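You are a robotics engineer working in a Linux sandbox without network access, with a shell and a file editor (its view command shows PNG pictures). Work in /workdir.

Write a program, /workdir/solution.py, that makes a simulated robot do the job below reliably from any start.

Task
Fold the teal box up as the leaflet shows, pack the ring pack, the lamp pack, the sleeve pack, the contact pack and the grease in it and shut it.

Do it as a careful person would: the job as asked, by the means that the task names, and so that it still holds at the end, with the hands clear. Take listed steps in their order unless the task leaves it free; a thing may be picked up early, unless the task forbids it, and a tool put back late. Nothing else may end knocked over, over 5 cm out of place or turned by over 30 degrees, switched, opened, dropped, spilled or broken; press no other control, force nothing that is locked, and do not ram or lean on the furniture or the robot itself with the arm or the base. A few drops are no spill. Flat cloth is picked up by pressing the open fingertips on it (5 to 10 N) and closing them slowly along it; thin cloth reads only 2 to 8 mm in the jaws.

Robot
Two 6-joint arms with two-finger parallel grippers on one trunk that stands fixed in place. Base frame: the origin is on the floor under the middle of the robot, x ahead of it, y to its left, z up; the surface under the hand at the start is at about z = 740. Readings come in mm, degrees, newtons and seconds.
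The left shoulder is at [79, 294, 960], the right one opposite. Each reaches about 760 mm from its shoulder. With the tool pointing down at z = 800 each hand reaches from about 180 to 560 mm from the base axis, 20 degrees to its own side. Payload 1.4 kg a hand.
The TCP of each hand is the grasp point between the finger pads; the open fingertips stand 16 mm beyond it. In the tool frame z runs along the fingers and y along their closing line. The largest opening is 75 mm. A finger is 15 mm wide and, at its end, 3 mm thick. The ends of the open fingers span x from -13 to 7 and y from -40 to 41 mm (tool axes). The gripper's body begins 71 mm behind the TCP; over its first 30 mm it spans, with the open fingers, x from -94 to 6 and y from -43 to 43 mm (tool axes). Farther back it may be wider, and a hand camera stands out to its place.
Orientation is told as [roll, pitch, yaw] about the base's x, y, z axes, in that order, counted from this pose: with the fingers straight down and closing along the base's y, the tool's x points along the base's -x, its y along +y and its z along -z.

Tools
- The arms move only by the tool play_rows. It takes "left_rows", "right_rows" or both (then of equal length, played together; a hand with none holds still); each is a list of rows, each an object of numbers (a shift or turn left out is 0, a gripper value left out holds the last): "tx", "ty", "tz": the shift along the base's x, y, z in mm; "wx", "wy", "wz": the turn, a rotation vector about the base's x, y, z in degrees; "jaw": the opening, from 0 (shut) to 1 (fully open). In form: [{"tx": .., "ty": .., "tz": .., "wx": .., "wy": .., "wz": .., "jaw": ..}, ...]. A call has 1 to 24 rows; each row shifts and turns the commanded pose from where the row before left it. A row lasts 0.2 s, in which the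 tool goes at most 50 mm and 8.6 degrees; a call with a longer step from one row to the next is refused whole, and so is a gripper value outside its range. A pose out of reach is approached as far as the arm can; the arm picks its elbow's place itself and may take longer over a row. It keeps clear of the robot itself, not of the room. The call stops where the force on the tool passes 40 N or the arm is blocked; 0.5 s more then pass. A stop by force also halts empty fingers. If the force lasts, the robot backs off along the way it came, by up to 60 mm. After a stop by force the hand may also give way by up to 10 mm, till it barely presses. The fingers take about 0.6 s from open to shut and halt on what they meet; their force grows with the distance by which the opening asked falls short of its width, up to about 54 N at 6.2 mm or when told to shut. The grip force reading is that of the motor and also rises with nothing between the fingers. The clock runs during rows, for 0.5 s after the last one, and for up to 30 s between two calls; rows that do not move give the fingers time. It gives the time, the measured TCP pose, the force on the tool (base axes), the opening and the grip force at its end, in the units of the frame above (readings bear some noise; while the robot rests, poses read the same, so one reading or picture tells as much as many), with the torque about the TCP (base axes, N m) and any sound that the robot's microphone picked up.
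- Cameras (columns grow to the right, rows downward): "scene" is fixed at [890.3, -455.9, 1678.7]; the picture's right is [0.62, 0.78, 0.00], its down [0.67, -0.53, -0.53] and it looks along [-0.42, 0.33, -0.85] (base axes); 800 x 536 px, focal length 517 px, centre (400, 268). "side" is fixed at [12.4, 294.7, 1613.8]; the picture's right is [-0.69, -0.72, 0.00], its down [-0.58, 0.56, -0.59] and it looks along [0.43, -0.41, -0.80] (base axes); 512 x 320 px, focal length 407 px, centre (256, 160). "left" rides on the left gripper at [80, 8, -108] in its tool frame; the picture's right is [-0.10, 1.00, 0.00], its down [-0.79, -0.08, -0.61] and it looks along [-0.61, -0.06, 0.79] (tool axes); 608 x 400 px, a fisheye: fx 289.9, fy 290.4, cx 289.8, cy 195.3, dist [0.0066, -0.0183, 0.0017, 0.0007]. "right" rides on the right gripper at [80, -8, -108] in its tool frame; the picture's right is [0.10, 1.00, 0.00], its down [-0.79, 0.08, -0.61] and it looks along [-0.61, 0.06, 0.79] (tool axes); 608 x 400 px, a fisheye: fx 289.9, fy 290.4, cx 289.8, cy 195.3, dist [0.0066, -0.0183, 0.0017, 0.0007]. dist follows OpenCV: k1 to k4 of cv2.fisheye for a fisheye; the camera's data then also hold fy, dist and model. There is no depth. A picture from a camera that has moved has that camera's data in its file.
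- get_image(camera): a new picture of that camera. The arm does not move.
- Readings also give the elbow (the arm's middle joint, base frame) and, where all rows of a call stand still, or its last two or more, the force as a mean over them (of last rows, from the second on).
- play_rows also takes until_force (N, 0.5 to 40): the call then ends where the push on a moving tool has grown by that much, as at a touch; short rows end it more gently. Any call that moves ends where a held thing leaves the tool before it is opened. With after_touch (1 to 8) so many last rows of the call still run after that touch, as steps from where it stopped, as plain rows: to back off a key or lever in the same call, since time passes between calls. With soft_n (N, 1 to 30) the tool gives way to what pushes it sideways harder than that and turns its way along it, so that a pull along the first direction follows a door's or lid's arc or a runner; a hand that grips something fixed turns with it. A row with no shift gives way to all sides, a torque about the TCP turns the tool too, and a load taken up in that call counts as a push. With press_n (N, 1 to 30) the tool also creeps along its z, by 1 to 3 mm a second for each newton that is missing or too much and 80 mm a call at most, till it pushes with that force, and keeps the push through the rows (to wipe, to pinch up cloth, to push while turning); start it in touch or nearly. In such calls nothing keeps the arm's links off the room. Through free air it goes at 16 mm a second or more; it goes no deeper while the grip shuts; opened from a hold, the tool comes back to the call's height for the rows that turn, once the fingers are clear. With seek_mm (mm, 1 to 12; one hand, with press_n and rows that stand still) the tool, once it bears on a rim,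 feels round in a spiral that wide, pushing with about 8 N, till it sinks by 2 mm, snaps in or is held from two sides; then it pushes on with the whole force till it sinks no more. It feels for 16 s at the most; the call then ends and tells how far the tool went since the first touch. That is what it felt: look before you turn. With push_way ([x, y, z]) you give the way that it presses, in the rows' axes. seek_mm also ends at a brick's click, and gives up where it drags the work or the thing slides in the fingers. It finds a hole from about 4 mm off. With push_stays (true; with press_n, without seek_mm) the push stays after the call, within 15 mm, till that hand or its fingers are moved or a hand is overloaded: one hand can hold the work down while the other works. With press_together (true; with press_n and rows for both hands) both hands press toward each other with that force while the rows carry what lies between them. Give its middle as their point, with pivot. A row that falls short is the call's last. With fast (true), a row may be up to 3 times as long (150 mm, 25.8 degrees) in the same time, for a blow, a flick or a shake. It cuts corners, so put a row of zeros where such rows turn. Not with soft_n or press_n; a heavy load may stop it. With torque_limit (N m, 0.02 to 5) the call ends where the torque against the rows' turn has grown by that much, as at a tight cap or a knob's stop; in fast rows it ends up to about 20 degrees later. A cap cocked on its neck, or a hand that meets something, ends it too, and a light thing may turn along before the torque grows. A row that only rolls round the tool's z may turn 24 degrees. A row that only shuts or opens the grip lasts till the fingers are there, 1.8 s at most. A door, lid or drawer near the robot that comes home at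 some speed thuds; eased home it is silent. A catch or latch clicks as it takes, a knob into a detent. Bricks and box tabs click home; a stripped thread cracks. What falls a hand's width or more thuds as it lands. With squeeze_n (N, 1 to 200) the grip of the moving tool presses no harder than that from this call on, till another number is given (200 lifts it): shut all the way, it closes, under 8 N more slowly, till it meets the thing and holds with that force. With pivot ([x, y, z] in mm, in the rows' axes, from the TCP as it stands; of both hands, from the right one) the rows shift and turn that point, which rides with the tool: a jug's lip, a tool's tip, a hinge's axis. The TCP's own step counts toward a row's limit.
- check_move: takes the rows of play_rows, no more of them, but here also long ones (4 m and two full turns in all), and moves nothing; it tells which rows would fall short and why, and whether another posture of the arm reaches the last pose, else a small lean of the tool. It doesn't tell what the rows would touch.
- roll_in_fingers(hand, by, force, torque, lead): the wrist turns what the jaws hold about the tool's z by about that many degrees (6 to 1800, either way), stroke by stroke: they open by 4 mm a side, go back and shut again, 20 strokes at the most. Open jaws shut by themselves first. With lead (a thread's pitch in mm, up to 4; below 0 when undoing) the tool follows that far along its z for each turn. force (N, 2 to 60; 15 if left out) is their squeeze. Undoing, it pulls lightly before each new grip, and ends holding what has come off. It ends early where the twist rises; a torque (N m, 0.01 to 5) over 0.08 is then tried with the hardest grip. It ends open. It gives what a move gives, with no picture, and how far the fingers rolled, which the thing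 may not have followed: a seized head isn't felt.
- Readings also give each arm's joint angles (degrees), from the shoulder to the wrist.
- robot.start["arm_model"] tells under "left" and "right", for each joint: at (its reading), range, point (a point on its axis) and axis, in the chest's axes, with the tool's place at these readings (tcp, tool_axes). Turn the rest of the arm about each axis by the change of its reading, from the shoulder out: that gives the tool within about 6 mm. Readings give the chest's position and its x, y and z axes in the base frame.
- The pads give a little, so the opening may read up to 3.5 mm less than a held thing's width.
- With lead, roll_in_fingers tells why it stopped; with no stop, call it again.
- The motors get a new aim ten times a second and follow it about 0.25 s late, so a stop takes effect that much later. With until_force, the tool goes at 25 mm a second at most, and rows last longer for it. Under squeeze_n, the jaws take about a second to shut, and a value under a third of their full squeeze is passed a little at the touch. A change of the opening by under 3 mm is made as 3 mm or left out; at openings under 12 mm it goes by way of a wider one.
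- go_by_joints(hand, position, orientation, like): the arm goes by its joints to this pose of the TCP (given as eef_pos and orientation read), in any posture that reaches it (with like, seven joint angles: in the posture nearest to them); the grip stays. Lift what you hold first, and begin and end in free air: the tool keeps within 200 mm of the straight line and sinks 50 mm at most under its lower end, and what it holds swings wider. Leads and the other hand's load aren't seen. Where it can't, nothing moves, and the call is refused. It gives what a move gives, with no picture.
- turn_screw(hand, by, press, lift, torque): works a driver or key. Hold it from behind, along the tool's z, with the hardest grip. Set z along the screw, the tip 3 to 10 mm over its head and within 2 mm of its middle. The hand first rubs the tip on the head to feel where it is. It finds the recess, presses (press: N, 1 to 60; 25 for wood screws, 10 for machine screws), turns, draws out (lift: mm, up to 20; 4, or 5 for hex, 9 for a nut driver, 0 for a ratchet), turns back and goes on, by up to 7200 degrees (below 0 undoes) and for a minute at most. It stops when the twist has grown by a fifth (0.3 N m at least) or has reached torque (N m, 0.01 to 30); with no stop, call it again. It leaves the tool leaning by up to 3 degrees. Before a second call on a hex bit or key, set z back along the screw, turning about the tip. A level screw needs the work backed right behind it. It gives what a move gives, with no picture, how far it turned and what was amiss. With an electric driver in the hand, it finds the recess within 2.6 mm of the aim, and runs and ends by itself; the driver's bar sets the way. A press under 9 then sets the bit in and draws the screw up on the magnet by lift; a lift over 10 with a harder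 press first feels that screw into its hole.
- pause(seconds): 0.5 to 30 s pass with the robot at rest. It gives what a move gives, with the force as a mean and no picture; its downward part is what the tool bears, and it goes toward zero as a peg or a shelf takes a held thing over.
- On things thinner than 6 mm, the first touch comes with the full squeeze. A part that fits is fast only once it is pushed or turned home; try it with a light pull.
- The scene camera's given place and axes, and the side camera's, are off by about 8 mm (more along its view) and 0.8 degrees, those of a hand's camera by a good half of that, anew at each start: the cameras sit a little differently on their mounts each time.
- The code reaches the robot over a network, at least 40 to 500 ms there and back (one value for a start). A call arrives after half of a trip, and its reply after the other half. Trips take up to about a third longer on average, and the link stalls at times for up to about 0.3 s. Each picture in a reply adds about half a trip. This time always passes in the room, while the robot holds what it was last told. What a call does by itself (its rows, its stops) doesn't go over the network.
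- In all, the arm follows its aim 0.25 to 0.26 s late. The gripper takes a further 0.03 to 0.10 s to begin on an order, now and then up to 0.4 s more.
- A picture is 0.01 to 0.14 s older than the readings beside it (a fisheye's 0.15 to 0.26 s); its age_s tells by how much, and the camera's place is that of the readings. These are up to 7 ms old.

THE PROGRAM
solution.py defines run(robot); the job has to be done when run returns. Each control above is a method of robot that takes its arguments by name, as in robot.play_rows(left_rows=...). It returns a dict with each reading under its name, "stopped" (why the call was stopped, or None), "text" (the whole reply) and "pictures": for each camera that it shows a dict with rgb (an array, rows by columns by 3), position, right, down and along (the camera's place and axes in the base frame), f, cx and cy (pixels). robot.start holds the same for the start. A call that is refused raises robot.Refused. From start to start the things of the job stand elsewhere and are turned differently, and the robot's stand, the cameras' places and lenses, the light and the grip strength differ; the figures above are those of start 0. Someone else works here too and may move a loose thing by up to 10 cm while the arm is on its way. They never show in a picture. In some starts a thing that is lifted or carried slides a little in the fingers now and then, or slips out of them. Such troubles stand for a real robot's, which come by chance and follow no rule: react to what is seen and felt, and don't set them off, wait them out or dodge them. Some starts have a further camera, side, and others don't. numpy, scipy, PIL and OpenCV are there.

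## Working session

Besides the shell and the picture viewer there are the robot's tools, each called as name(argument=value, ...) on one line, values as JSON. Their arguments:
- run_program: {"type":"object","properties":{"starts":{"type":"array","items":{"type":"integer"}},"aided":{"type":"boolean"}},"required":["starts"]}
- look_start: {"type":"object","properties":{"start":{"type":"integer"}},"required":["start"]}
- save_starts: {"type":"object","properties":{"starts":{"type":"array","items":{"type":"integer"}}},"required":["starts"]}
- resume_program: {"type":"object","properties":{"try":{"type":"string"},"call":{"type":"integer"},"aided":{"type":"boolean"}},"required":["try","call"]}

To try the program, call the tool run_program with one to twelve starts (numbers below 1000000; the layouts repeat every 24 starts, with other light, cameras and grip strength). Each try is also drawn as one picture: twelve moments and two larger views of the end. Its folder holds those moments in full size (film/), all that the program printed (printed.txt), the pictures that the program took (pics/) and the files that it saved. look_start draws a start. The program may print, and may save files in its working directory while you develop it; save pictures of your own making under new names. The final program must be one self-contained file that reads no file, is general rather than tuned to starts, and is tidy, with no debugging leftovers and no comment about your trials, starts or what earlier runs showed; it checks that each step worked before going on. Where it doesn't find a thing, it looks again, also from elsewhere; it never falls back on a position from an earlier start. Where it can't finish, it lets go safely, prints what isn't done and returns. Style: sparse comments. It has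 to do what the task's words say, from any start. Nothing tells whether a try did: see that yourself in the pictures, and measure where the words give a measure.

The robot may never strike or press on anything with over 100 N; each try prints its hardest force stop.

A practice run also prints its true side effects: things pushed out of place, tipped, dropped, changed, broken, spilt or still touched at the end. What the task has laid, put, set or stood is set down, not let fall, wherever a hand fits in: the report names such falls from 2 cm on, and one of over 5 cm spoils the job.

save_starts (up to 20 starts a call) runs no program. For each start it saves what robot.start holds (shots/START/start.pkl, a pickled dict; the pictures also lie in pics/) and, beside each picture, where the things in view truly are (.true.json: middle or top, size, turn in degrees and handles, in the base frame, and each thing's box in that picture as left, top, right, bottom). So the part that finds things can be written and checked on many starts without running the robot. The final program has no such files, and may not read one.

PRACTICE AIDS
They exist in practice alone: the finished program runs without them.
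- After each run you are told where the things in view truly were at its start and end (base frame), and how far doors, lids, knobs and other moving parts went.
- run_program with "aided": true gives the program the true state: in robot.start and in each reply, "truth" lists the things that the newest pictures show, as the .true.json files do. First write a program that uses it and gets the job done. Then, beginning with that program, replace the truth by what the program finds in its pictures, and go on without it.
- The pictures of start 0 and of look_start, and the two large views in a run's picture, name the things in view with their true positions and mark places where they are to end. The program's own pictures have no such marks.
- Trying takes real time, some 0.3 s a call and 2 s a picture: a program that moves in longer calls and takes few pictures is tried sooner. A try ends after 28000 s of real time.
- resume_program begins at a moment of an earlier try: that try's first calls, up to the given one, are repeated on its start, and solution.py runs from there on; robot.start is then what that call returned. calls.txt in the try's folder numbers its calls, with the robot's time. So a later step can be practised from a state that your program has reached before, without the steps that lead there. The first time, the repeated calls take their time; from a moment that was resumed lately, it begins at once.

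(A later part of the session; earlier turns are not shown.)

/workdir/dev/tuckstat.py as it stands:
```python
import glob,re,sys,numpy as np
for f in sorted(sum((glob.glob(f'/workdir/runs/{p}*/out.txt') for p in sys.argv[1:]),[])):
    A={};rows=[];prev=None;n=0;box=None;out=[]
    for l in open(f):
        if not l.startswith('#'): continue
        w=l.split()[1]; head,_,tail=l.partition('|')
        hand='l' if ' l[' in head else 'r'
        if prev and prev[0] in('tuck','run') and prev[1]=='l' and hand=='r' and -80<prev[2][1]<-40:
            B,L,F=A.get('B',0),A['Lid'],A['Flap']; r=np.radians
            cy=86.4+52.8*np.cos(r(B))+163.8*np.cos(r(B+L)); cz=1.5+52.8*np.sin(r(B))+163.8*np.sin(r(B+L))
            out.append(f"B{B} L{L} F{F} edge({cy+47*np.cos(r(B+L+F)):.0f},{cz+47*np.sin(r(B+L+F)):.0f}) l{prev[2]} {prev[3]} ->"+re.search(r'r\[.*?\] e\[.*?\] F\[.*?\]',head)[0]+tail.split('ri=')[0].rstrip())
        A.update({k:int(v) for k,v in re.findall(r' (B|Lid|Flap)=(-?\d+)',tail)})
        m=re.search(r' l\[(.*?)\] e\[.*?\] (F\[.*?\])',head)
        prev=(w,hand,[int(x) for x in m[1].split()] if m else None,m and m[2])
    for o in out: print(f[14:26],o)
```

run_program(starts=[438,451,475,446,452,454,444,433,447,449,453,448], aided=true)

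```text
start 438: the program ran to its end; ended at 1151 s after 633 calls; force stops 0; side effects: rig green lead b was pushed out of place; picture: runs/090_start438/film.png
truly, at the start (base frame, mm): teal box middle [528.0, -286.0, 741.0], turned 162.0 degrees; ring pack middle [369.0, -65.0, 750.0], turned 51.0 degrees; teal box inside top [528.0, -287.0, 743.0], turned 162.0 degrees; lamp pack middle [593.0, -9.0, 751.0], turned -178.0 degrees; sleeve pack middle [512.0, 82.0, 750.0], turned -125.0 degrees; contact pack middle [311.0, 108.0, 749.0], turned 90.0 degrees; grease middle [466.0, -10.0, 750.0], turned 24.0 degrees; green patch lead middle [323.0, 226.0, 743.0]; green patch plug middle [440.0, 192.0, 745.0], turned -78.0 degrees; teal box right side middle [406.0, -246.0, 741.0], turned to 0.0 degrees (shut 90.0, open 0.0); teal box right back ear middle [372.0, -354.0, 741.0], turned to 0.0 degrees (shut 90.0, open 0.0); teal box right front ear middle [441.0, -139.0, 741.0], turned to -0.0 degrees (shut 90.0, open 0.0); green patch plug middle [417.0, 303.0, 745.0], turned -78.0 degrees; blue patch plug middle [410.0, 349.0, 746.0], turned -78.0 degrees; teal box right lid wing middle [348.0, -463.0, 741.0], turned to 0.0 degrees (shut 90.0, open 0.0); teal box back wall middle [494.0, -393.0, 741.0], turned to -0.0 degrees (shut 90.0, open 0.0)
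truly, at the end (base frame, mm): teal box middle [365.0, 94.0, 741.0], turned -143.0 degrees; ring pack middle [430.0, 93.0, 753.0], turned -54.0 degrees; teal box inside top [366.0, 92.0, 743.0], turned -143.0 degrees; lamp pack middle [356.0, 98.0, 754.0], turned 128.0 degrees; sleeve pack middle [398.0, 147.0, 753.0], turned 126.0 degrees; contact pack middle [305.0, 67.0, 752.0], turned 129.0 degrees; grease middle [353.0, 25.0, 754.0], turned 35.0 degrees; teal box wall top middle [315.0, 161.0, 795.0], turned to 85.0 degrees (shut 90.0, open 0.0); teal box left front ear middle [373.0, 204.0, 768.0], turned to 89.6 degrees (shut 90.0, open 0.0); green patch lead middle [320.0, 238.0, 743.0]; green patch plug middle [417.0, 303.0, 745.0], turned -78.0 degrees; blue patch plug middle [410.0, 349.0, 746.0], turned -78.0 degrees; teal box front wall middle [313.0, 163.0, 768.0], turned to 89.5 degrees (shut 90.0, open 0.0); blue patch lead middle [290.0, 383.0, 743.0]; teal box inner wall middle [317.0, 158.0, 769.0], turned to 94.1 degrees (shut 90.0, open 0.0); green patch plug middle [428.0, 243.0, 745.0], turned -66.0 degrees
truly, parts that move: teal box right side turns from 90 (shut) to 0 (open) degrees: 0 at the start, 0 to 147 on the way, 89.1 at the end; teal box right back ear turns from 90 (shut) to 0 (open) degrees: 0 at the start, -24.9 to 172 on the way, 93.7 at the end; teal box right front ear turns from 90 (shut) to 0 (open) degrees: -0 at the start, -26 to 136 on the way, 89.6 at the end; teal box right lid wing turns from 90 (shut) to 0 (open) degrees: 0 at the start, 0 to 172 on the way, 91.3 at the end; teal box back wall turns from 90 (shut) to 0 (open) degrees: -0 at the start, -2.8 to 90.6 on the way, 44.5 at the end; teal box lid turns from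 90 (shut) to 0 (open) degrees: 0 at the start, -3.3 to 86.8 on the way, 46.6 at the end; teal box lid flap turns from 90 (shut) to 0 (open) degrees: 0 at the start, 0 to 133.5 on the way, 60.4 at the end; teal box left back ear turns from 90 (shut) to 0 (open) degrees: 0 at the start, -3.2 to 172 on the way, 93.5 at the end

start 451: the program ran to its end; ended at 797 s after 427 calls; force stops 0; side effects: none; picture: runs/090_start451/film.png
truly, at the start (base frame, mm): teal box middle [499.0, -243.0, 741.0], turned -171.0 degrees; ring pack middle [547.0, 10.0, 750.0], turned -5.0 degrees; teal box inside top [499.0, -245.0, 743.0], turned -171.0 degrees; lamp pack middle [668.0, 81.0, 751.0], turned -96.0 degrees; sleeve pack middle [580.0, 156.0, 750.0], turned -138.0 degrees; contact pack middle [395.0, -5.0, 749.0], turned -141.0 degrees; grease middle [442.0, 129.0, 750.0], turned -89.0 degrees; teal box right front ear middle [355.0, -153.0, 741.0], turned to -0.0 degrees (shut 90.0, open 0.0); teal box right side middle [373.0, -264.0, 741.0], turned to 0.0 degrees (shut 90.0, open 0.0); teal box front wall middle [481.0, -132.0, 741.0], turned to -0.0 degrees (shut 90.0, open 0.0); teal box wall top middle [476.0, -102.0, 741.0], turned to -0.0 degrees (shut 90.0, open 0.0); teal box inner wall middle [472.0, -73.0, 741.0], turned to -0.0 degrees (shut 90.0, open 0.0); blue patch lead middle [255.0, 418.0, 743.0]; blue patch plug middle [351.0, 496.0, 746.0], turned -78.0 degrees; purple patch plug middle [341.0, 541.0, 746.0], turned -78.0 degrees; blue patch plug middle [374.0, 384.0, 746.0], turned -78.0 degrees
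truly, at the end (base frame, mm): teal box middle [408.0, -35.0, 741.0], turned -151.0 degrees; ring pack middle [473.0, -43.0, 753.0], turned -61.0 degrees; teal box inside top [409.0, -36.0, 743.0], turned -151.0 degrees; lamp pack middle [399.0, -9.0, 754.0], turned 120.0 degrees; sleeve pack middle [446.0, 23.0, 753.0], turned 119.0 degrees; contact pack middle [346.0, -31.0, 752.0], turned 119.0 degrees; grease middle [391.0, -92.0, 754.0], turned -46.0 degrees; green patch plug middle [382.0, 339.0, 745.0], turned -78.0 degrees; green patch lead middle [287.0, 261.0, 743.0]; blue patch plug middle [374.0, 384.0, 746.0], turned -78.0 degrees; green patch plug middle [405.0, 227.0, 745.0], turned -78.0 degrees; blue patch lead middle [255.0, 418.0, 743.0]; teal box wall top middle [368.0, 39.0, 795.0], turned to 84.8 degrees (shut 90.0, open 0.0); teal box left front ear middle [432.0, 73.0, 768.0], turned to 89.6 degrees (shut 90.0, open 0.0); teal box front wall middle [367.0, 42.0, 768.0], turned to 89.5 degrees (shut 90.0, open 0.0); purple patch plug middle [341.0, 541.0, 746.0], turned -78.0 degrees
truly, parts that move: teal box right front ear turns from 90 (shut) to 0 (open) degrees: -0 at the start, -26.1 to 137 on the way, 89.6 at the end; teal box right side turns from 90 (shut) to 0 (open) degrees: 0 at the start, 0 to 147.2 on the way, 89.6 at the end; teal box front wall turns from 90 (shut) to 0 (open) degrees: -0 at the start, -0.1 to 90.5 on the way, 89.5 at the end; teal box wall top turns from 90 (shut) to 0 (open) degrees: -0 at the start, -0.2 to 97.3 on the way, 84.8 at the end; teal box inner wall turns from 90 (shut) to 0 (open) degrees: -0 at the start, -0 to 109.7 on the way, 94.4 at the end; teal box right back ear turns from 90 (shut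) to 0 (open) degrees: 0 at the start, -25 to 172 on the way, 93.7 at the end; teal box right lid wing turns from 90 (shut) to 0 (open) degrees: 0 at the start, 0 to 172 on the way, 98 at the end; teal box back wall turns from 90 (shut) to 0 (open) degrees: -0 at the start, -6.5 to 89.3 on the way, 89.3 at the end

start 475: the program ran to its end; ended at 761 s after 423 calls; force stops 0; side effects: none; picture: runs/090_start475/film.png
truly, at the start (base frame, mm): teal box middle [499.0, -243.0, 741.0], turned -171.0 degrees; ring pack middle [547.0, 10.0, 750.0], turned -5.0 degrees; teal box inside top [499.0, -245.0, 743.0], turned -171.0 degrees; lamp pack middle [668.0, 81.0, 751.0], turned -96.0 degrees; sleeve pack middle [580.0, 156.0, 750.0], turned -138.0 degrees; contact pack middle [395.0, -5.0, 749.0], turned -141.0 degrees; grease middle [442.0, 129.0, 750.0], turned -89.0 degrees; blue patch lead middle [255.0, 418.0, 743.0]; blue patch plug middle [351.0, 496.0, 746.0], turned -78.0 degrees; purple patch plug middle [341.0, 541.0, 746.0], turned -78.0 degrees; blue patch plug middle [374.0, 384.0, 746.0], turned -78.0 degrees; teal box right front ear middle [355.0, -153.0, 741.0], turned to -0.0 degrees (shut 90.0, open 0.0); green patch plug middle [382.0, 339.0, 745.0], turned -78.0 degrees; green patch lead middle [287.0, 261.0, 743.0]; teal box right side middle [373.0, -264.0, 741.0], turned to 0.0 degrees (shut 90.0, open 0.0); teal box wall top middle [476.0, -102.0, 741.0], turned to -0.0 degrees (shut 90.0, open 0.0)
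truly, at the end (base frame, mm): teal box middle [415.0, -22.0, 741.0], turned -150.0 degrees; ring pack middle [475.0, -33.0, 753.0], turned -60.0 degrees; teal box inside top [415.0, -23.0, 743.0], turned -150.0 degrees; lamp pack middle [394.0, 9.0, 754.0], turned 119.0 degrees; sleeve pack middle [447.0, 32.0, 753.0], turned 120.0 degrees; contact pack middle [348.0, -24.0, 752.0], turned 120.0 degrees; grease middle [395.0, -81.0, 754.0], turned 48.0 degrees; green patch lead middle [287.0, 261.0, 743.0]; green patch plug middle [382.0, 339.0, 745.0], turned -78.0 degrees; blue patch plug middle [374.0, 384.0, 746.0], turned -78.0 degrees; green patch plug middle [405.0, 227.0, 745.0], turned -78.0 degrees; blue patch lead middle [255.0, 418.0, 743.0]; blue patch plug middle [351.0, 496.0, 746.0], turned -78.0 degrees; teal box wall top middle [373.0, 51.0, 795.0], turned to 84.1 degrees (shut 90.0, open 0.0); teal box left front ear middle [436.0, 86.0, 768.0], turned to 89.6 degrees (shut 90.0, open 0.0); teal box front wall middle [371.0, 53.0, 768.0], turned to 89.5 degrees (shut 90.0, open 0.0)
truly, parts that move: teal box right front ear turns from 90 (shut) to 0 (open) degrees: -0 at the start, -27 to 140.6 on the way, 89.6 at the end; teal box right side turns from 90 (shut) to 0 (open) degrees: 0 at the start, 0 to 147.6 on the way, 89.6 at the end; teal box wall top turns from 90 (shut) to 0 (open) degrees: -0 at the start, -0.1 to 96.7 on the way, 84.1 at the end; teal box right back ear turns from 90 (shut) to 0 (open) degrees: 0 at the start, -26 to 172 on the way, 89.9 at the end; teal box right lid wing turns from 90 (shut) to 0 (open) degrees: 0 at the start, 0 to 172 on the way, 98.5 at the end; teal box back wall turns from 90 (shut) to 0 (open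) degrees: -0 at the start, -2.8 to 90.6 on the way, 90.1 at the end; teal box lid turns from 90 (shut) to 0 (open) degrees: 0 at the start, -1.3 to 93 on the way, 93 at the end; teal box inner wall turns from 90 (shut) to 0 (open) degrees: -0 at the start, -0 to 109.9 on the way, 95.1 at the end

start 446: the program ran to its end; ended at 780 s after 421 calls; force stops 0; side effects: none; picture: runs/090_start446/film.png
truly, at the start (base frame, mm): teal box middle [517.0, -199.0, 741.0], turned 176.0 degrees; ring pack middle [683.0, 53.0, 750.0], turned 177.0 degrees; teal box inside top [517.0, -200.0, 743.0], turned 176.0 degrees; lamp pack middle [401.0, -9.0, 753.0], turned 179.0 degrees; sleeve pack middle [557.0, 163.0, 750.0], turned 120.0 degrees; contact pack middle [461.0, 76.0, 749.0], turned 48.0 degrees; grease middle [344.0, 97.0, 750.0], turned 171.0 degrees; blue patch plug middle [387.0, 531.0, 746.0], turned -78.0 degrees; purple patch plug middle [376.0, 576.0, 746.0], turned -78.0 degrees; blue patch lead middle [290.0, 453.0, 743.0]; blue patch plug middle [410.0, 420.0, 746.0], turned -78.0 degrees; teal box right side middle [389.0, -190.0, 741.0], turned to 0.0 degrees (shut 90.0, open 0.0); teal box right front ear middle [397.0, -77.0, 741.0], turned to 0.0 degrees (shut 90.0, open 0.0); green patch plug middle [417.0, 374.0, 745.0], turned -78.0 degrees; teal box right back ear middle [382.0, -302.0, 741.0], turned to 0.0 degrees (shut 90.0, open 0.0); green patch lead middle [323.0, 297.0, 743.0]
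truly, at the end (base frame, mm): teal box middle [404.0, -30.0, 741.0], turned -151.0 degrees; ring pack middle [468.0, -42.0, 753.0], turned 125.0 degrees; teal box inside top [405.0, -32.0, 743.0], turned -151.0 degrees; lamp pack middle [387.0, -6.0, 754.0], turned 120.0 degrees; sleeve pack middle [437.0, 26.0, 753.0], turned 119.0 degrees; contact pack middle [337.0, -29.0, 752.0], turned -61.0 degrees; grease middle [384.0, -88.0, 754.0], turned -35.0 degrees; green patch lead middle [323.0, 297.0, 743.0]; green patch plug middle [417.0, 374.0, 745.0], turned -78.0 degrees; green patch plug middle [440.0, 263.0, 745.0], turned -78.0 degrees; blue patch plug middle [410.0, 420.0, 746.0], turned -78.0 degrees; blue patch lead middle [290.0, 453.0, 743.0]; teal box left front ear middle [427.0, 78.0, 768.0], turned to 89.6 degrees (shut 90.0, open 0.0); teal box wall top middle [364.0, 43.0, 795.0], turned to 84.0 degrees (shut 90.0, open 0.0); blue patch plug middle [387.0, 531.0, 746.0], turned -78.0 degrees; teal box front wall middle [362.0, 46.0, 768.0], turned to 89.5 degrees (shut 90.0, open 0.0)
truly, parts that move: teal box right side turns from 90 (shut) to 0 (open) degrees: 0 at the start, 0 to 148.5 on the way, 89.6 at the end; teal box right front ear turns from 90 (shut) to 0 (open) degrees: 0 at the start, -29.1 to 139.3 on the way, 89.6 at the end; teal box right back ear turns from 90 (shut) to 0 (open) degrees: 0 at the start, -28.4 to 172 on the way, 93.9 at the end; teal box right lid wing turns from 90 (shut) to 0 (open) degrees: 0 at the start, 0 to 172 on the way, 97.5 at the end; teal box back wall turns from 90 (shut) to 0 (open) degrees: -0 at the start, -8 to 90.6 on the way, 89.5 at the end; teal box lid turns from 90 (shut) to 0 (open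) degrees: 0 at the start, -2.6 to 93.2 on the way, 93.2 at the end; teal box inner wall turns from 90 (shut) to 0 (open) degrees: 0 at the start, 0 to 109.6 on the way, 95.2 at the end; teal box left back ear turns from 90 (shut) to 0 (open) degrees: 0 at the start, -3 to 172 on the way, 93.4 at the end

start 452: the program ran to its end; ended at 946 s after 443 calls; force stops 0; side effects: none; picture: runs/090_start452/film.png
truly, at the start (base frame, mm): teal box middle [555.0, -210.0, 741.0], turned 158.0 degrees; ring pack middle [700.0, 116.0, 750.0], turned 114.0 degrees; teal box inside top [554.0, -211.0, 743.0], turned 158.0 degrees; lamp pack middle [499.0, 70.0, 751.0], turned -112.0 degrees; sleeve pack middle [434.0, 150.0, 750.0], turned -106.0 degrees; contact pack middle [321.0, 166.0, 749.0], turned -148.0 degrees; grease middle [360.0, -12.0, 750.0], turned 25.0 degrees; blue patch plug middle [387.0, 531.0, 746.0], turned -78.0 degrees; purple patch plug middle [376.0, 576.0, 746.0], turned -78.0 degrees; blue patch lead middle [290.0, 453.0, 743.0]; teal box right side middle [436.0, -161.0, 741.0], turned to 0.0 degrees (shut 90.0, open 0.0); teal box right back ear middle [394.0, -266.0, 741.0], turned to 0.0 degrees (shut 90.0, open 0.0); blue patch plug middle [410.0, 420.0, 746.0], turned -78.0 degrees; green patch plug middle [417.0, 374.0, 745.0], turned -78.0 degrees; teal box right front ear middle [479.0, -57.0, 741.0], turned to -0.0 degrees (shut 90.0, open 0.0); teal box right lid wing middle [361.0, -373.0, 741.0], turned to 0.0 degrees (shut 90.0, open 0.0)
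truly, at the end (base frame, mm): teal box middle [412.0, -27.0, 741.0], turned -150.0 degrees; ring pack middle [474.0, -36.0, 753.0], turned 118.0 degrees; teal box inside top [413.0, -28.0, 743.0], turned -150.0 degrees; lamp pack middle [396.0, -2.0, 754.0], turned -60.0 degrees; sleeve pack middle [446.0, 29.0, 753.0], turned 121.0 degrees; contact pack middle [342.0, -21.0, 752.0], turned 121.0 degrees; grease middle [393.0, -85.0, 754.0], turned 79.0 degrees; green patch lead middle [323.0, 297.0, 743.0]; green patch plug middle [417.0, 374.0, 745.0], turned -78.0 degrees; green patch plug middle [440.0, 263.0, 745.0], turned -78.0 degrees; blue patch plug middle [410.0, 420.0, 746.0], turned -78.0 degrees; blue patch lead middle [290.0, 453.0, 743.0]; teal box wall top middle [369.0, 45.0, 795.0], turned to 79.3 degrees (shut 90.0, open 0.0); teal box left front ear middle [432.0, 82.0, 768.0], turned to 89.6 degrees (shut 90.0, open 0.0); teal box front wall middle [368.0, 48.0, 768.0], turned to 89.6 degrees (shut 90.0, open 0.0); blue patch plug middle [387.0, 531.0, 746.0], turned -78.0 degrees
truly, parts that move: teal box right side turns from 90 (shut) to 0 (open) degrees: 0 at the start, 0 to 148.2 on the way, 89.6 at the end; teal box right back ear turns from 90 (shut) to 0 (open) degrees: 0 at the start, -27.5 to 172 on the way, 94.6 at the end; teal box right front ear turns from 90 (shut) to 0 (open) degrees: -0 at the start, -28 to 139.5 on the way, 89.6 at the end; teal box right lid wing turns from 90 (shut) to 0 (open) degrees: 0 at the start, 0 to 171.6 on the way, 96.8 at the end; teal box back wall turns from 90 (shut) to 0 (open) degrees: -0 at the start, -5.6 to 90.6 on the way, 89.6 at the end; teal box lid turns from 90 (shut) to 0 (open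) degrees: 0 at the start, -2.8 to 93 on the way, 93 at the end; teal box lid flap turns from 90 (shut) to 0 (open) degrees: 0 at the start, 0 to 133 on the way, 86.8 at the end; teal box left lid wing turns from 90 (shut) to 0 (open) degrees: 0 at the start, 0 to 172 on the way, 98.8 at the end

start 454: the program ran to its end; ended at 902 s after 395 calls; force stops 0; side effects: none; picture: runs/090_start454/film.png
truly, at the start (base frame, mm): teal box middle [514.0, -161.0, 741.0], turned 175.0 degrees; ring pack middle [541.0, 224.0, 750.0], turned 53.0 degrees; teal box inside top [514.0, -162.0, 743.0], turned 175.0 degrees; lamp pack middle [420.0, 229.0, 751.0], turned 116.0 degrees; sleeve pack middle [346.0, 43.0, 750.0], turned 21.0 degrees; contact pack middle [543.0, 108.0, 749.0], turned -44.0 degrees; grease middle [313.0, 160.0, 750.0], turned 113.0 degrees; teal box right front ear middle [396.0, -38.0, 741.0], turned to -0.0 degrees (shut 90.0, open 0.0); teal box right side middle [386.0, -150.0, 741.0], turned to 0.0 degrees (shut 90.0, open 0.0); green patch plug middle [405.0, 369.0, 745.0], turned -78.0 degrees; green patch lead middle [287.0, 403.0, 743.0]; teal box right back ear middle [377.0, -262.0, 741.0], turned to 0.0 degrees (shut 90.0, open 0.0); teal box front wall middle [523.0, -48.0, 741.0], turned to -0.0 degrees (shut 90.0, open 0.0); teal box inner wall middle [528.0, 11.0, 741.0], turned to -0.0 degrees (shut 90.0, open 0.0); teal box wall top middle [526.0, -18.0, 741.0], turned to -0.0 degrees (shut 90.0, open 0.0); green patch plug middle [382.0, 480.0, 745.0], turned -78.0 degrees
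truly, at the end (base frame, mm): teal box middle [418.0, -34.0, 741.0], turned -151.0 degrees; ring pack middle [478.0, -43.0, 753.0], turned -61.0 degrees; lamp pack middle [399.0, -10.0, 754.0], turned 120.0 degrees; sleeve pack middle [449.0, 22.0, 753.0], turned -60.0 degrees; contact pack middle [350.0, -35.0, 752.0], turned -60.0 degrees; grease middle [396.0, -90.0, 754.0], turned 174.0 degrees; green patch plug middle [405.0, 369.0, 745.0], turned -78.0 degrees; green patch lead middle [287.0, 403.0, 743.0]; green patch plug middle [382.0, 480.0, 745.0], turned -78.0 degrees; teal box wall top middle [377.0, 39.0, 795.0], turned to 86.1 degrees (shut 90.0, open 0.0); blue patch plug middle [374.0, 526.0, 746.0], turned -78.0 degrees; teal box left front ear middle [441.0, 74.0, 768.0], turned to 89.6 degrees (shut 90.0, open 0.0); teal box front wall middle [376.0, 42.0, 768.0], turned to 89.5 degrees (shut 90.0, open 0.0); teal box inner wall middle [379.0, 35.0, 769.0], turned to 93.1 degrees (shut 90.0, open 0.0); teal box lid flap middle [381.0, 31.0, 769.0], turned to 86.6 degrees (shut 90.0, open 0.0); teal box right back ear middle [395.0, -141.0, 768.0], turned to 92.2 degrees (shut 90.0, open 0.0)
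truly, parts that move: teal box right front ear turns from 90 (shut) to 0 (open) degrees: -0 at the start, -28.1 to 139.2 on the way, 89.6 at the end; teal box right side turns from 90 (shut) to 0 (open) degrees: 0 at the start, -0.1 to 148.3 on the way, 89.6 at the end; teal box right back ear turns from 90 (shut) to 0 (open) degrees: 0 at the start, -27.8 to 172 on the way, 92.2 at the end; teal box front wall turns from 90 (shut) to 0 (open) degrees: -0 at the start, -0.3 to 90.5 on the way, 89.5 at the end; teal box inner wall turns from 90 (shut) to 0 (open) degrees: -0 at the start, -0 to 109.9 on the way, 93.1 at the end; teal box wall top turns from 90 (shut) to 0 (open) degrees: -0 at the start, -0.1 to 97.2 on the way, 86.1 at the end; teal box right lid wing turns from 90 (shut) to 0 (open) degrees: 0 at the start, 0 to 172 on the way, 100 at the end; teal box back wall turns from 90 (shut) to 0 (open) degrees: -0 at the start, -2.6 to 90.6 on the way, 89.6 at the end

start 444: the program ran to its end; ended at 700 s after 364 calls; force stops 0; side effects: none; picture: runs/090_start444/film.png
truly, at the start (base frame, mm): teal box middle [509.0, -169.0, 741.0], turned -177.0 degrees; ring pack middle [564.0, 109.0, 750.0], turned -139.0 degrees; teal box inside top [509.0, -171.0, 743.0], turned -177.0 degrees; lamp pack middle [689.0, 244.0, 751.0], turned 37.0 degrees; sleeve pack middle [465.0, 229.0, 750.0], turned 2.0 degrees; contact pack middle [306.0, 65.0, 749.0], turned 174.0 degrees; grease middle [407.0, 95.0, 750.0], turned -74.0 degrees; teal box right front ear middle [376.0, -62.0, 741.0], turned to -0.0 degrees (shut 90.0, open 0.0); teal box right side middle [381.0, -174.0, 741.0], turned to 0.0 degrees (shut 90.0, open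 0.0); teal box right back ear middle [386.0, -287.0, 741.0], turned to 0.0 degrees (shut 90.0, open 0.0); teal box inner wall middle [502.0, 3.0, 741.0], turned to -0.0 degrees (shut 90.0, open 0.0); green patch plug middle [405.0, 369.0, 745.0], turned -78.0 degrees; teal box front wall middle [504.0, -56.0, 741.0], turned to -0.0 degrees (shut 90.0, open 0.0); teal box wall top middle [503.0, -26.0, 741.0], turned to -0.0 degrees (shut 90.0, open 0.0); green patch lead middle [287.0, 403.0, 743.0]; teal box back wall middle [514.0, -282.0, 741.0], turned to -0.0 degrees (shut 90.0, open 0.0)
truly, at the end (base frame, mm): teal box middle [446.0, -50.0, 742.0], turned -173.0 degrees; ring pack middle [564.0, 109.0, 750.0], turned -139.0 degrees; teal box inside top [447.0, -52.0, 743.0], turned -173.0 degrees; lamp pack middle [689.0, 244.0, 751.0], turned 37.0 degrees; sleeve pack middle [465.0, 229.0, 750.0], turned 2.0 degrees; contact pack middle [291.0, 126.0, 749.0], turned 143.0 degrees; grease middle [381.0, 178.0, 751.0], turned 24.0 degrees; green patch plug middle [405.0, 369.0, 745.0], turned -78.0 degrees; green patch lead middle [287.0, 403.0, 743.0]; teal box right lid wing middle [361.0, -287.0, 754.0], turned to 35.9 degrees (shut 90.0, open 0.0); teal box lid flap middle [484.0, -359.0, 762.0], turned to 67.6 degrees (shut 90.0, open 0.0); green patch plug middle [382.0, 480.0, 745.0], turned -78.0 degrees; teal box lid middle [473.0, -270.0, 741.0], turned to 0.0 degrees (shut 90.0, open 0.0); teal box wall top middle [436.0, 33.0, 795.0], turned to 78.6 degrees (shut 90.0, open 0.0); teal box right front ear middle [364.0, 24.0, 769.0], turned to 89.6 degrees (shut 90.0, open 0.0); teal box front wall middle [436.0, 36.0, 768.0], turned to 89.6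 degrees (shut 90.0, open 0.0)
truly, parts that move: teal box right front ear turns from 90 (shut) to 0 (open) degrees: -0 at the start, -27.8 to 139 on the way, 89.6 at the end; teal box right side turns from 90 (shut) to 0 (open) degrees: 0 at the start, -0.1 to 147.7 on the way, 88.8 at the end; teal box right back ear turns from 90 (shut) to 0 (open) degrees: 0 at the start, -26.7 to 172 on the way, 93.5 at the end; teal box inner wall turns from 90 (shut) to 0 (open) degrees: -0 at the start, -0.1 to 109.9 on the way, 100.5 at the end; teal box front wall turns from 90 (shut) to 0 (open) degrees: -0 at the start, -0.2 to 90.5 on the way, 89.6 at the end; teal box wall top turns from 90 (shut) to 0 (open) degrees: -0 at the start, -0.2 to 97.6 on the way, 78.6 at the end; teal box back wall turns from 90 (shut) to 0 (open) degrees: -0 at the start, -2.6 to 3.6 on the way, -0 at the end; teal box right lid wing turns from 90 (shut) to 0 (open) degrees: 0 at the start, 0 to 96.2 on the way, 35.9 at the end

start 433: the program ran to its end; ended at 820 s after 461 calls; force stops 0; side effects: none; picture: runs/090_start433/film.png
truly, at the start (base frame, mm): teal box middle [492.0, -326.0, 741.0], turned -158.0 degrees; ring pack middle [490.0, 82.0, 750.0], turned -93.0 degrees; teal box inside top [493.0, -327.0, 743.0], turned -158.0 degrees; lamp pack middle [319.0, -60.0, 751.0], turned 20.0 degrees; sleeve pack middle [294.0, -198.0, 750.0], turned 125.0 degrees; contact pack middle [575.0, -65.0, 749.0], turned 103.0 degrees; grease middle [383.0, 18.0, 750.0], turned 76.0 degrees; blue patch plug middle [351.0, 425.0, 746.0], turned -78.0 degrees; blue patch lead middle [255.0, 347.0, 743.0]; purple patch plug middle [341.0, 470.0, 746.0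], turned -78.0 degrees; blue patch plug middle [374.0, 314.0, 746.0], turned -78.0 degrees; teal box right front ear middle [331.0, -271.0, 741.0], turned to -0.0 degrees (shut 90.0, open 0.0); green patch plug middle [382.0, 268.0, 745.0], turned -78.0 degrees; teal box right side middle [374.0, -375.0, 741.0], turned to 0.0 degrees (shut 90.0, open 0.0); teal box front wall middle [449.0, -221.0, 741.0], turned to -0.0 degrees (shut 90.0, open 0.0); teal box wall top middle [438.0, -194.0, 741.0], turned to -0.0 degrees (shut 90.0, open 0.0)
truly, at the end (base frame, mm): teal box middle [416.0, -30.0, 741.0], turned -151.0 degrees; ring pack middle [477.0, -35.0, 753.0], turned 122.0 degrees; teal box inside top [417.0, -31.0, 743.0], turned -151.0 degrees; lamp pack middle [399.0, -5.0, 754.0], turned -63.0 degrees; sleeve pack middle [447.0, 32.0, 753.0], turned 119.0 degrees; contact pack middle [354.0, -33.0, 752.0], turned 119.0 degrees; grease middle [400.0, -90.0, 754.0], turned 141.0 degrees; blue patch plug middle [374.0, 314.0, 746.0], turned -78.0 degrees; green patch plug middle [382.0, 268.0, 745.0], turned -78.0 degrees; blue patch lead middle [255.0, 347.0, 743.0]; green patch lead middle [287.0, 190.0, 743.0]; green patch plug middle [405.0, 156.0, 745.0], turned -78.0 degrees; teal box wall top middle [375.0, 43.0, 795.0], turned to 83.2 degrees (shut 90.0, open 0.0); teal box left front ear middle [438.0, 78.0, 768.0], turned to 89.6 degrees (shut 90.0, open 0.0); teal box front wall middle [374.0, 46.0, 768.0], turned to 89.5 degrees (shut 90.0, open 0.0); teal box inner wall middle [377.0, 40.0, 769.0], turned to 96.0 degrees (shut 90.0, open 0.0)
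truly, parts that move: teal box right front ear turns from 90 (shut) to 0 (open) degrees: -0 at the start, -30.3 to 136 on the way, 89.6 at the end; teal box right side turns from 90 (shut) to 0 (open) degrees: 0 at the start, 0 to 148.9 on the way, 89.6 at the end; teal box front wall turns from 90 (shut) to 0 (open) degrees: -0 at the start, -1 to 90.5 on the way, 89.5 at the end; teal box wall top turns from 90 (shut) to 0 (open) degrees: -0 at the start, -0.1 to 96.9 on the way, 83.2 at the end; teal box right back ear turns from 90 (shut) to 0 (open) degrees: 0 at the start, -29.3 to 172 on the way, 89.5 at the end; teal box back wall turns from 90 (shut) to 0 (open) degrees: -0 at the start, -2.7 to 90.6 on the way, 89.2 at the end; teal box right lid wing turns from 90 (shut) to 0 (open) degrees: 0 at the start, 0 to 172 on the way, 97.4 at the end; teal box lid turns from 90 (shut) to 0 (open) degrees: 0 at the start, -0.1 to 93.2 on the way, 93.2 at the end

start 447: the program ran to its end; ended at 907 s after 450 calls; force stops 0; side effects: none; picture: runs/090_start447/film.png
truly, at the start (base frame, mm): teal box middle [499.0, -259.0, 741.0], turned -180.0 degrees; ring pack middle [597.0, -6.0, 750.0], turned 24.0 degrees; teal box inside top [499.0, -261.0, 743.0], turned -180.0 degrees; lamp pack middle [647.0, 90.0, 751.0], turned 167.0 degrees; sleeve pack middle [483.0, 88.0, 750.0], turned 42.0 degrees; contact pack middle [269.0, 0.0, 749.0], turned 45.0 degrees; grease middle [314.0, 134.0, 750.0], turned 101.0 degrees; teal box right front ear middle [370.0, -147.0, 741.0], turned to -0.0 degrees (shut 90.0, open 0.0); teal box right side middle [371.0, -260.0, 741.0], turned to 0.0 degrees (shut 90.0, open 0.0); teal box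 front wall middle [498.0, -146.0, 741.0], turned to -0.0 degrees (shut 90.0, open 0.0); blue patch lead middle [255.0, 418.0, 743.0]; teal box wall top middle [498.0, -116.0, 741.0], turned to -0.0 degrees (shut 90.0, open 0.0); teal box inner wall middle [498.0, -86.0, 741.0], turned to -0.0 degrees (shut 90.0, open 0.0); blue patch plug middle [351.0, 496.0, 746.0], turned -78.0 degrees; teal box right back ear middle [372.0, -373.0, 741.0], turned to 0.0 degrees (shut 90.0, open 0.0); blue patch plug middle [374.0, 384.0, 746.0], turned -78.0 degrees
truly, at the end (base frame, mm): teal box middle [414.0, -39.0, 741.0], turned -148.0 degrees; ring pack middle [481.0, -47.0, 753.0], turned -58.0 degrees; teal box inside top [415.0, -40.0, 743.0], turned -148.0 degrees; lamp pack middle [400.0, -16.0, 754.0], turned 122.0 degrees; sleeve pack middle [447.0, 18.0, 753.0], turned -57.0 degrees; contact pack middle [350.0, -45.0, 752.0], turned -58.0 degrees; grease middle [399.0, -95.0, 754.0], turned -113.0 degrees; green patch plug middle [382.0, 339.0, 745.0], turned -78.0 degrees; green patch lead middle [287.0, 261.0, 743.0]; blue patch plug middle [374.0, 384.0, 746.0], turned -78.0 degrees; green patch plug middle [405.0, 227.0, 745.0], turned -78.0 degrees; blue patch lead middle [255.0, 418.0, 743.0]; blue patch plug middle [351.0, 496.0, 746.0], turned -78.0 degrees; teal box left front ear middle [432.0, 70.0, 768.0], turned to 89.6 degrees (shut 90.0, open 0.0); teal box wall top middle [370.0, 32.0, 795.0], turned to 81.6 degrees (shut 90.0, open 0.0); teal box front wall middle [369.0, 35.0, 768.0], turned to 89.5 degrees (shut 90.0, open 0.0)
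truly, parts that move: teal box right front ear turns from 90 (shut) to 0 (open) degrees: -0 at the start, -26 to 141.8 on the way, 89.6 at the end; teal box right side turns from 90 (shut) to 0 (open) degrees: 0 at the start, -0.2 to 147.3 on the way, 89.7 at the end; teal box front wall turns from 90 (shut) to 0 (open) degrees: -0 at the start, -0.8 to 90.5 on the way, 89.5 at the end; teal box wall top turns from 90 (shut) to 0 (open) degrees: -0 at the start, -0.6 to 97.2 on the way, 81.6 at the end; teal box inner wall turns from 90 (shut) to 0 (open) degrees: -0 at the start, -0.3 to 109.9 on the way, 97.5 at the end; teal box right back ear turns from 90 (shut) to 0 (open) degrees: 0 at the start, -24.9 to 172 on the way, 94.2 at the end; teal box right lid wing turns from 90 (shut) to 0 (open) degrees: 0 at the start, 0 to 172 on the way, 97.9 at the end; teal box back wall turns from 90 (shut) to 0 (open) degrees: -0 at the start, -2.8 to 90.7 on the way, 90.5 at the end

start 449: the program ran to its end; ended at 873 s after 455 calls; force stops 0; side effects: none; picture: runs/090_start449/film.png
truly, at the start (base frame, mm): teal box middle [562.0, -289.0, 741.0], turned 170.0 degrees; ring pack middle [604.0, 41.0, 750.0], turned 50.0 degrees; teal box inside top [561.0, -291.0, 743.0], turned 170.0 degrees; lamp pack middle [318.0, -111.0, 751.0], turned -146.0 degrees; sleeve pack middle [528.0, 67.0, 750.0], turned -143.0 degrees; contact pack middle [410.0, -40.0, 749.0], turned -86.0 degrees; grease middle [426.0, 112.0, 750.0], turned 102.0 degrees; teal box right side middle [435.0, -267.0, 741.0], turned to 0.0 degrees (shut 90.0, open 0.0); teal box right front ear middle [454.0, -157.0, 741.0], turned to -0.0 degrees (shut 90.0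, open 0.0); blue patch lead middle [255.0, 418.0, 743.0]; blue patch plug middle [351.0, 496.0, 746.0], turned -78.0 degrees; blue patch plug middle [374.0, 384.0, 746.0], turned -78.0 degrees; teal box right back ear middle [417.0, -378.0, 741.0], turned to 0.0 degrees (shut 90.0, open 0.0); purple patch plug middle [341.0, 541.0, 746.0], turned -78.0 degrees; green patch plug middle [382.0, 339.0, 745.0], turned -78.0 degrees; teal box front wall middle [580.0, -177.0, 741.0], turned to -0.0 degrees (shut 90.0, open 0.0)
truly, at the end (base frame, mm): teal box middle [412.0, -39.0, 741.0], turned -150.0 degrees; ring pack middle [476.0, -51.0, 753.0], turned -54.0 degrees; teal box inside top [413.0, -41.0, 743.0], turned -150.0 degrees; lamp pack middle [395.0, -15.0, 754.0], turned 119.0 degrees; sleeve pack middle [440.0, 23.0, 753.0], turned 120.0 degrees; contact pack middle [345.0, -38.0, 752.0], turned -61.0 degrees; grease middle [393.0, -97.0, 754.0], turned -177.0 degrees; green patch lead middle [287.0, 261.0, 743.0]; green patch plug middle [382.0, 339.0, 745.0], turned -78.0 degrees; blue patch plug middle [374.0, 384.0, 746.0], turned -78.0 degrees; green patch plug middle [405.0, 227.0, 745.0], turned -78.0 degrees; teal box wall top middle [371.0, 33.0, 795.0], turned to 80.9 degrees (shut 90.0, open 0.0); teal box left front ear middle [434.0, 69.0, 768.0], turned to 89.6 degrees (shut 90.0, open 0.0); teal box front wall middle [369.0, 36.0, 768.0], turned to 89.5 degrees (shut 90.0, open 0.0); teal box inner wall middle [372.0, 30.0, 770.0], turned to 98.3 degrees (shut 90.0, open 0.0); teal box lid flap middle [375.0, 26.0, 770.0], turned to 86.8 degrees (shut 90.0, open 0.0)
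truly, parts that move: teal box right side turns from 90 (shut) to 0 (open) degrees: 0 at the start, 0 to 147.8 on the way, 89.6 at the end; teal box right front ear turns from 90 (shut) to 0 (open) degrees: -0 at the start, -27.7 to 140.1 on the way, 89.6 at the end; teal box right back ear turns from 90 (shut) to 0 (open) degrees: 0 at the start, -26.7 to 172 on the way, 94 at the end; teal box front wall turns from 90 (shut) to 0 (open) degrees: -0 at the start, -0.1 to 90.6 on the way, 89.5 at the end; teal box right lid wing turns from 90 (shut) to 0 (open) degrees: 0 at the start, 0 to 172 on the way, 98.7 at the end; teal box back wall turns from 90 (shut) to 0 (open) degrees: -0 at the start, -8.2 to 90 on the way, 89.9 at the end; teal box lid turns from 90 (shut) to 0 (open) degrees: 0 at the start, -1.3 to 93 on the way, 93 at the end; teal box lid flap turns from 90 (shut) to 0 (open) degrees: 0 at the start, 0 to 133.4 on the way, 86.8 at the end

start 453: the program ran to its end; ended at 821 s after 448 calls; force stops 0; side effects: none; picture: runs/090_start453/film.png
truly, at the start (base frame, mm): teal box middle [517.0, -223.0, 741.0], turned 166.0 degrees; ring pack middle [328.0, -60.0, 750.0], turned -41.0 degrees; teal box inside top [516.0, -225.0, 743.0], turned 166.0 degrees; lamp pack middle [426.0, 131.0, 751.0], turned 132.0 degrees; sleeve pack middle [291.0, 95.0, 750.0], turned -56.0 degrees; contact pack middle [551.0, 87.0, 749.0], turned -39.0 degrees; grease middle [355.0, 29.0, 750.0], turned -178.0 degrees; teal box right side middle [393.0, -192.0, 741.0], turned to 0.0 degrees (shut 90.0, open 0.0); teal box right back ear middle [365.0, -301.0, 741.0], turned to 0.0 degrees (shut 90.0, open 0.0); teal box right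 front ear middle [421.0, -83.0, 741.0], turned to -0.0 degrees (shut 90.0, open 0.0); green patch plug middle [405.0, 227.0, 745.0], turned -78.0 degrees; green patch lead middle [287.0, 261.0, 743.0]; teal box right lid wing middle [347.0, -412.0, 741.0], turned to 0.0 degrees (shut 90.0, open 0.0); teal box back wall middle [489.0, -333.0, 741.0], turned to -0.0 degrees (shut 90.0, open 0.0); teal box front wall middle [545.0, -114.0, 741.0], turned to -0.0 degrees (shut 90.0, open 0.0); teal box lid middle [462.0, -438.0, 741.0], turned to 0.0 degrees (shut 90.0, open 0.0)
truly, at the end (base frame, mm): teal box middle [403.0, -33.0, 741.0], turned -152.0 degrees; ring pack middle [467.0, -41.0, 753.0], turned -62.0 degrees; teal box inside top [404.0, -34.0, 743.0], turned -152.0 degrees; lamp pack middle [389.0, -6.0, 754.0], turned 119.0 degrees; sleeve pack middle [440.0, 24.0, 753.0], turned -61.0 degrees; grease middle [386.0, -89.0, 754.0], turned -29.0 degrees; green patch plug middle [382.0, 339.0, 745.0], turned -78.0 degrees; green patch lead middle [287.0, 261.0, 743.0]; blue patch plug middle [374.0, 384.0, 746.0], turned -78.0 degrees; green patch plug middle [405.0, 227.0, 745.0], turned -78.0 degrees; blue patch lead middle [255.0, 418.0, 743.0]; blue patch plug middle [351.0, 496.0, 746.0], turned -78.0 degrees; teal box wall top middle [363.0, 41.0, 795.0], turned to 81.0 degrees (shut 90.0, open 0.0); teal box left front ear middle [427.0, 75.0, 768.0], turned to 89.6 degrees (shut 90.0, open 0.0); teal box front wall middle [362.0, 44.0, 768.0], turned to 89.5 degrees (shut 90.0, open 0.0); purple patch plug middle [341.0, 541.0, 746.0], turned -78.0 degrees
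truly, parts that move: teal box right side turns from 90 (shut) to 0 (open) degrees: 0 at the start, -0.1 to 144.4 on the way, 89.6 at the end; teal box right back ear turns from 90 (shut) to 0 (open) degrees: 0 at the start, -17.4 to 172 on the way, 93.7 at the end; teal box right front ear turns from 90 (shut) to 0 (open) degrees: -0 at the start, -20 to 135.1 on the way, 89.6 at the end; teal box right lid wing turns from 90 (shut) to 0 (open) degrees: 0 at the start, 0 to 172 on the way, 98.2 at the end; teal box back wall turns from 90 (shut) to 0 (open) degrees: -0 at the start, -6.6 to 90.6 on the way, 89.7 at the end; teal box front wall turns from 90 (shut) to 0 (open) degrees: -0 at the start, -0.2 to 90.5 on the way, 89.5 at the end; teal box lid turns from 90 (shut) to 0 (open) degrees: 0 at the start, -1.9 to 93.1 on the way, 93.1 at the end; teal box lid flap turns from 90 (shut) to 0 (open) degrees: 0 at the start, 0 to 133.1 on the way, 86.7 at the end

start 448: the program ran to its end; ended at 1103 s after 552 calls; force stops 0; side effects: none; picture: runs/090_start448/film.png
truly, at the start (base frame, mm): teal box middle [479.0, -214.0, 741.0], turned 169.0 degrees; ring pack middle [473.0, 182.0, 750.0], turned -50.0 degrees; teal box inside top [479.0, -215.0, 743.0], turned 169.0 degrees; lamp pack middle [343.0, 200.0, 751.0], turned -26.0 degrees; sleeve pack middle [560.0, 153.0, 750.0], turned 24.0 degrees; contact pack middle [283.0, -18.0, 749.0], turned 116.0 degrees; grease middle [332.0, 85.0, 750.0], turned 159.0 degrees; blue patch plug middle [339.0, 490.0, 746.0], turned -78.0 degrees; green patch plug middle [346.0, 445.0, 745.0], turned -78.0 degrees; teal box right front ear middle [375.0, -78.0, 741.0], turned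 to -0.0 degrees (shut 90.0, open 0.0); blue patch plug middle [316.0, 602.0, 746.0], turned -78.0 degrees; teal box right side middle [353.0, -189.0, 741.0], turned to 0.0 degrees (shut 90.0, open 0.0); blue patch lead middle [220.0, 524.0, 743.0]; purple patch plug middle [305.0, 647.0, 746.0], turned -78.0 degrees; green patch lead middle [252.0, 367.0, 743.0]; green patch plug middle [369.0, 333.0, 745.0], turned -78.0 degrees
truly, at the end (base frame, mm): teal box middle [358.0, 89.0, 741.0], turned -150.0 degrees; ring pack middle [418.0, 96.0, 753.0], turned -61.0 degrees; teal box inside top [358.0, 88.0, 743.0], turned -150.0 degrees; lamp pack middle [341.0, 111.0, 754.0], turned -58.0 degrees; sleeve pack middle [389.0, 153.0, 753.0], turned -60.0 degrees; contact pack middle [288.0, 83.0, 752.0], turned 121.0 degrees; grease middle [334.0, 37.0, 753.0], turned -58.0 degrees; teal box wall top middle [316.0, 161.0, 795.0], turned to 83.0 degrees (shut 90.0, open 0.0); green patch plug middle [369.0, 333.0, 745.0], turned -78.0 degrees; teal box left front ear middle [378.0, 198.0, 768.0], turned to 89.6 degrees (shut 90.0, open 0.0); teal box front wall middle [314.0, 164.0, 768.0], turned to 89.5 degrees (shut 90.0, open 0.0); teal box inner wall middle [317.0, 158.0, 769.0], turned to 96.2 degrees (shut 90.0, open 0.0); green patch lead middle [252.0, 367.0, 743.0]; green patch plug middle [346.0, 445.0, 745.0], turned -78.0 degrees; teal box right front ear middle [253.0, 125.0, 768.0], turned to 89.6 degrees (shut 90.0, open 0.0); teal box left side middle [446.0, 141.0, 768.0], turned to 89.4 degrees (shut 90.0, open 0.0)
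truly, parts that move: teal box right front ear turns from 90 (shut) to 0 (open) degrees: -0 at the start, -29.1 to 139.6 on the way, 89.6 at the end; teal box right side turns from 90 (shut) to 0 (open) degrees: 0 at the start, 0 to 148.5 on the way, 89.4 at the end; teal box right back ear turns from 90 (shut) to 0 (open) degrees: 0 at the start, -28.3 to 172 on the way, 94.4 at the end; teal box right lid wing turns from 90 (shut) to 0 (open) degrees: 0 at the start, 0 to 172 on the way, 84.4 at the end; teal box back wall turns from 90 (shut) to 0 (open) degrees: -0 at the start, -3.3 to 90.6 on the way, 35.8 at the end; teal box lid turns from 90 (shut) to 0 (open) degrees: 0 at the start, -0.4 to 91.6 on the way, 45.6 at the end; teal box lid flap turns from 90 (shut) to 0 (open) degrees: 0 at the start, -63.7 to 133 on the way, -7 at the end; teal box inner wall turns from 90 (shut) to 0 (open) degrees: -0 at the start, -0 to 109.9 on the way, 96.2 at the end
```

```bash
cd /workdir; python3 dev/build.py final; for d in runs/090_*; do echo $d; grep -h "^[a-zA-Z].*\|BAD\|STOP" $d/out.txt | grep -v ^edge | cut -c1-150 | head -14; done; python3 dev/tuckstat.py 090 | cut -c1-150
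```

```text
runs/090_start433
FAULT tuck
FAULT tuck
DONE real 49.44506304661433
runs/090_start438
#220 turn_inner_wall_down t=430 STOP stopped in row 4 (left hand): the held thing left the tool; the comman l[27 -68 35] e[-3 10 27] F[-1 4 0] o36/3 |
#221 turn_inner_wall_down t=432 STOP stopped in row 4 (left hand): the held thing left the tool; the comman l[27 -67 30] e[-3 11 22] F[-1 2 0] o36/2 r
#222 turn_inner_wall_down t=434 STOP stopped in row 3 (left hand): the held thing left the tool; the comman l[25 -67 26] e[-5 11 18] F[0 0 -1] o36/3 r
FAULT tuck
FAULT tuck
FAULT tuck
FAULT tuck
FAULT tuck
 fit left BAD 33/53 e[62.2 -111.9 3.2] B:90/41 Lid:90/44 Flap:90/61 LBe:103/94 T:72/87
 fit left BAD 38/64 e[62.2 -111.9 3.2] B:90/36 Lid:90/41 Flap:90/61 LBe:103/94
 fit left BAD 47/54 e[62.2 -111.9 3.2] B:90/34 Lid:90/38 Flap:90/61 LBe:103/94 T:72/87
 fit left BAD 49/36 e[70.3 -120.7 7.2] B:90/34 Lid:90/38 Flap:90/61 LBe:103/94 T:72/87
shutting the lid: lost sight of the box
 fit left BAD 70/45 e[62.2 -111.9 3.2] B:90/35 Lid:90/38 Flap:90/61 LBe:103/94 T:72/87
runs/090_start444
Not done: creasing the wings (it failed every time), and all that comes after it.
runs/090_start446
DONE real 46.926361695925394
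runs/090_start447
FAULT miss packing
DONE real 53.14076588948568
runs/090_start448
FAULT tuck
FAULT tuck
FAULT tuck
 fit left BAD 51/61 e[49.1 -111. 2.5] B:90/44 Lid:90/49 Flap:90/-7 T:72/84
 fit left BAD 43/46 e[45.8 -110.5 3.2] B:90/44 Lid:90/49 Flap:90/-7 T:72/84
 fit left BAD 46/44 e[48.5 -111.2 2.9] B:90/44 Lid:90/49 Flap:90/-7 T:72/83 LBe:101/94
 fit left BAD 67/43 e[48.5 -111.2 2.9] B:90/39 Lid:90/46 Flap:90/-7 LBe:101/94
Not done: shutting the lid (it failed every time), and all that comes after it.
runs/090_start449
FAULT miss clearing
DONE real 50.89184410969416
runs/090_start451
DONE real 47.17131839195887
runs/090_start452
DONE real 54.96355175971985
runs/090_start453
DONE real 49.38782403071721
runs/090_start454
FAULT tuck
DONE real 54.38687318563461
runs/090_start475
DONE real 45.709060017267866
090_start433 B84 L68 F111 edge(-58,84) l[11, -49, 66] F[1 -7 0] ->r[7 8 95] e[-5 14 20] F[2 8 13] 416,-30,210 F=89 Lid=74 Flap=103
090_start438 B54 L47 F67 edge(40,215) l[6, -55, 86] F[3 -4 2] ->r[14 0 46] e[2 7 -5] F[7 0 1] 362,88,209 B=48 Lid=48 Flap=61
090_start438 B53 L45 F67 edge(50,218) l[8, -55, 87] F[-1 1 0] ->r[14 1 46] e[2 8 -3] F[-3 2 0] 346,95,205 B=46 Lid=49 Flap=60
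090_start438 B52 L46 F67 edge(51,217) l[8, -53, 87] F[1 -3 -2] ->r[14 1 51] e[2 8 -5] F[2 1 3] 343,93,206 B=46 Lid=50 Flap=58
090_start446 B90 L66 F110 edge(-67,74) l[10, -63, 68] F[1 -4 -1] ->r[9 0 91] e[-3 6 22] F[5 5 10] 401,-23,209 Lid=69 Flap=105
090_start447 B38 L68 F107 edge(43,166) l[12, -65, 71] F[0 -6 -2] ->r[14 0 66] e[2 7 -1] F[0 0 0] 414,-39,212 Lid=88 Flap=91
090_start448 B85 L76 F-44 edge(-85,149) l[9, -47, 80] F[0 -5 1] ->r[16 -1 77] e[4 6 3] F[7 0 4] Lid=85 Flap=-62 la=406,-15,754 co=355,-41,752 gr=405,-
090_start448 B85 L74 F-8 edge(-103,136) l[6, -59, 81] F[1 -4 1] ->r[17 0 74] e[5 7 3] F[-1 1 3] Lid=86 Flap=-41
090_start448 B57 L63 F-8 edge(16,231) l[7, -61, 79] F[1 -4 0] ->r[8 9 47] e[-4 15 0] F[4 2 2] 379,52,208 RBe=95 B=52 Lid=56 LBe=95
090_start448 B58 L63 F-7 edge(11,230) l[6, -65, 74] F[0 -5 1] ->r[-11 11 94] e[-23 18 55] F[9 11 22] 371,54,208
090_start448 B52 L56 F-7 edge(59,245) l[8, -48, 84] F[1 -2 1] ->r[18 8 69] e[6 15 -6] F[1 2 1] 350,78,204 B=53 Lid=52
090_start448 B58 L62 F-7 edge(14,231) l[7, -63, 75] F[1 -5 0] ->r[-13 16 92] e[-25 22 53] F[9 11 21]
090_start448 B52 L56 F-7 edge(59,245) l[6, -47, 84] F[-2 0 2] ->r[17 6 70] e[5 12 -4] F[0 1 2] 349,81,205 RBe=94 Lid=51
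090_start449 B38 L66 F110 edge(49,167) l[11, -63, 68] F[1 -8 0] ->r[11 3 70] e[-1 10 -1] F[-1 2 3] 411,-37,210 Lid=86 Flap=92
090_start451 B39 L64 F110 edge(51,169) l[9, -63, 70] F[0 -5 0] ->r[11 -1 72] e[-1 6 -2] F[2 1 3] 407,-32,209 Lid=86 Flap=92
090_start452 B91 L66 F107 edge(-70,72) l[10, -65, 70] F[1 -5 -2] ->r[11 -1 72] e[-1 5 5] F[0 2 2] 411,-26,211 Lid=86 Flap=92
090_start453 B89 L67 F108 edge(-67,74) l[9, -64, 70] F[-1 -1 1] ->r[4 3 75] e[-8 10 6] F[3 1 2] 401,-27,208 B=88 Lid=82 Flap=99
090_start454 B85 L71 F109 edge(-63,74) l[12, -55, 71] F[1 -5 0] ->r[11 3 70] e[-1 9 -4] F[6 1 2] 417,-32,209 Lid=87 Flap=91
090_start475 B90 L64 F110 edge(-66,79) l[13, -63, 66] F[-2 -2 -1] ->r[10 4 90] e[-2 10 17] F[9 4 10] 411,-17,210 B=89 Lid=71 Flap=105
```

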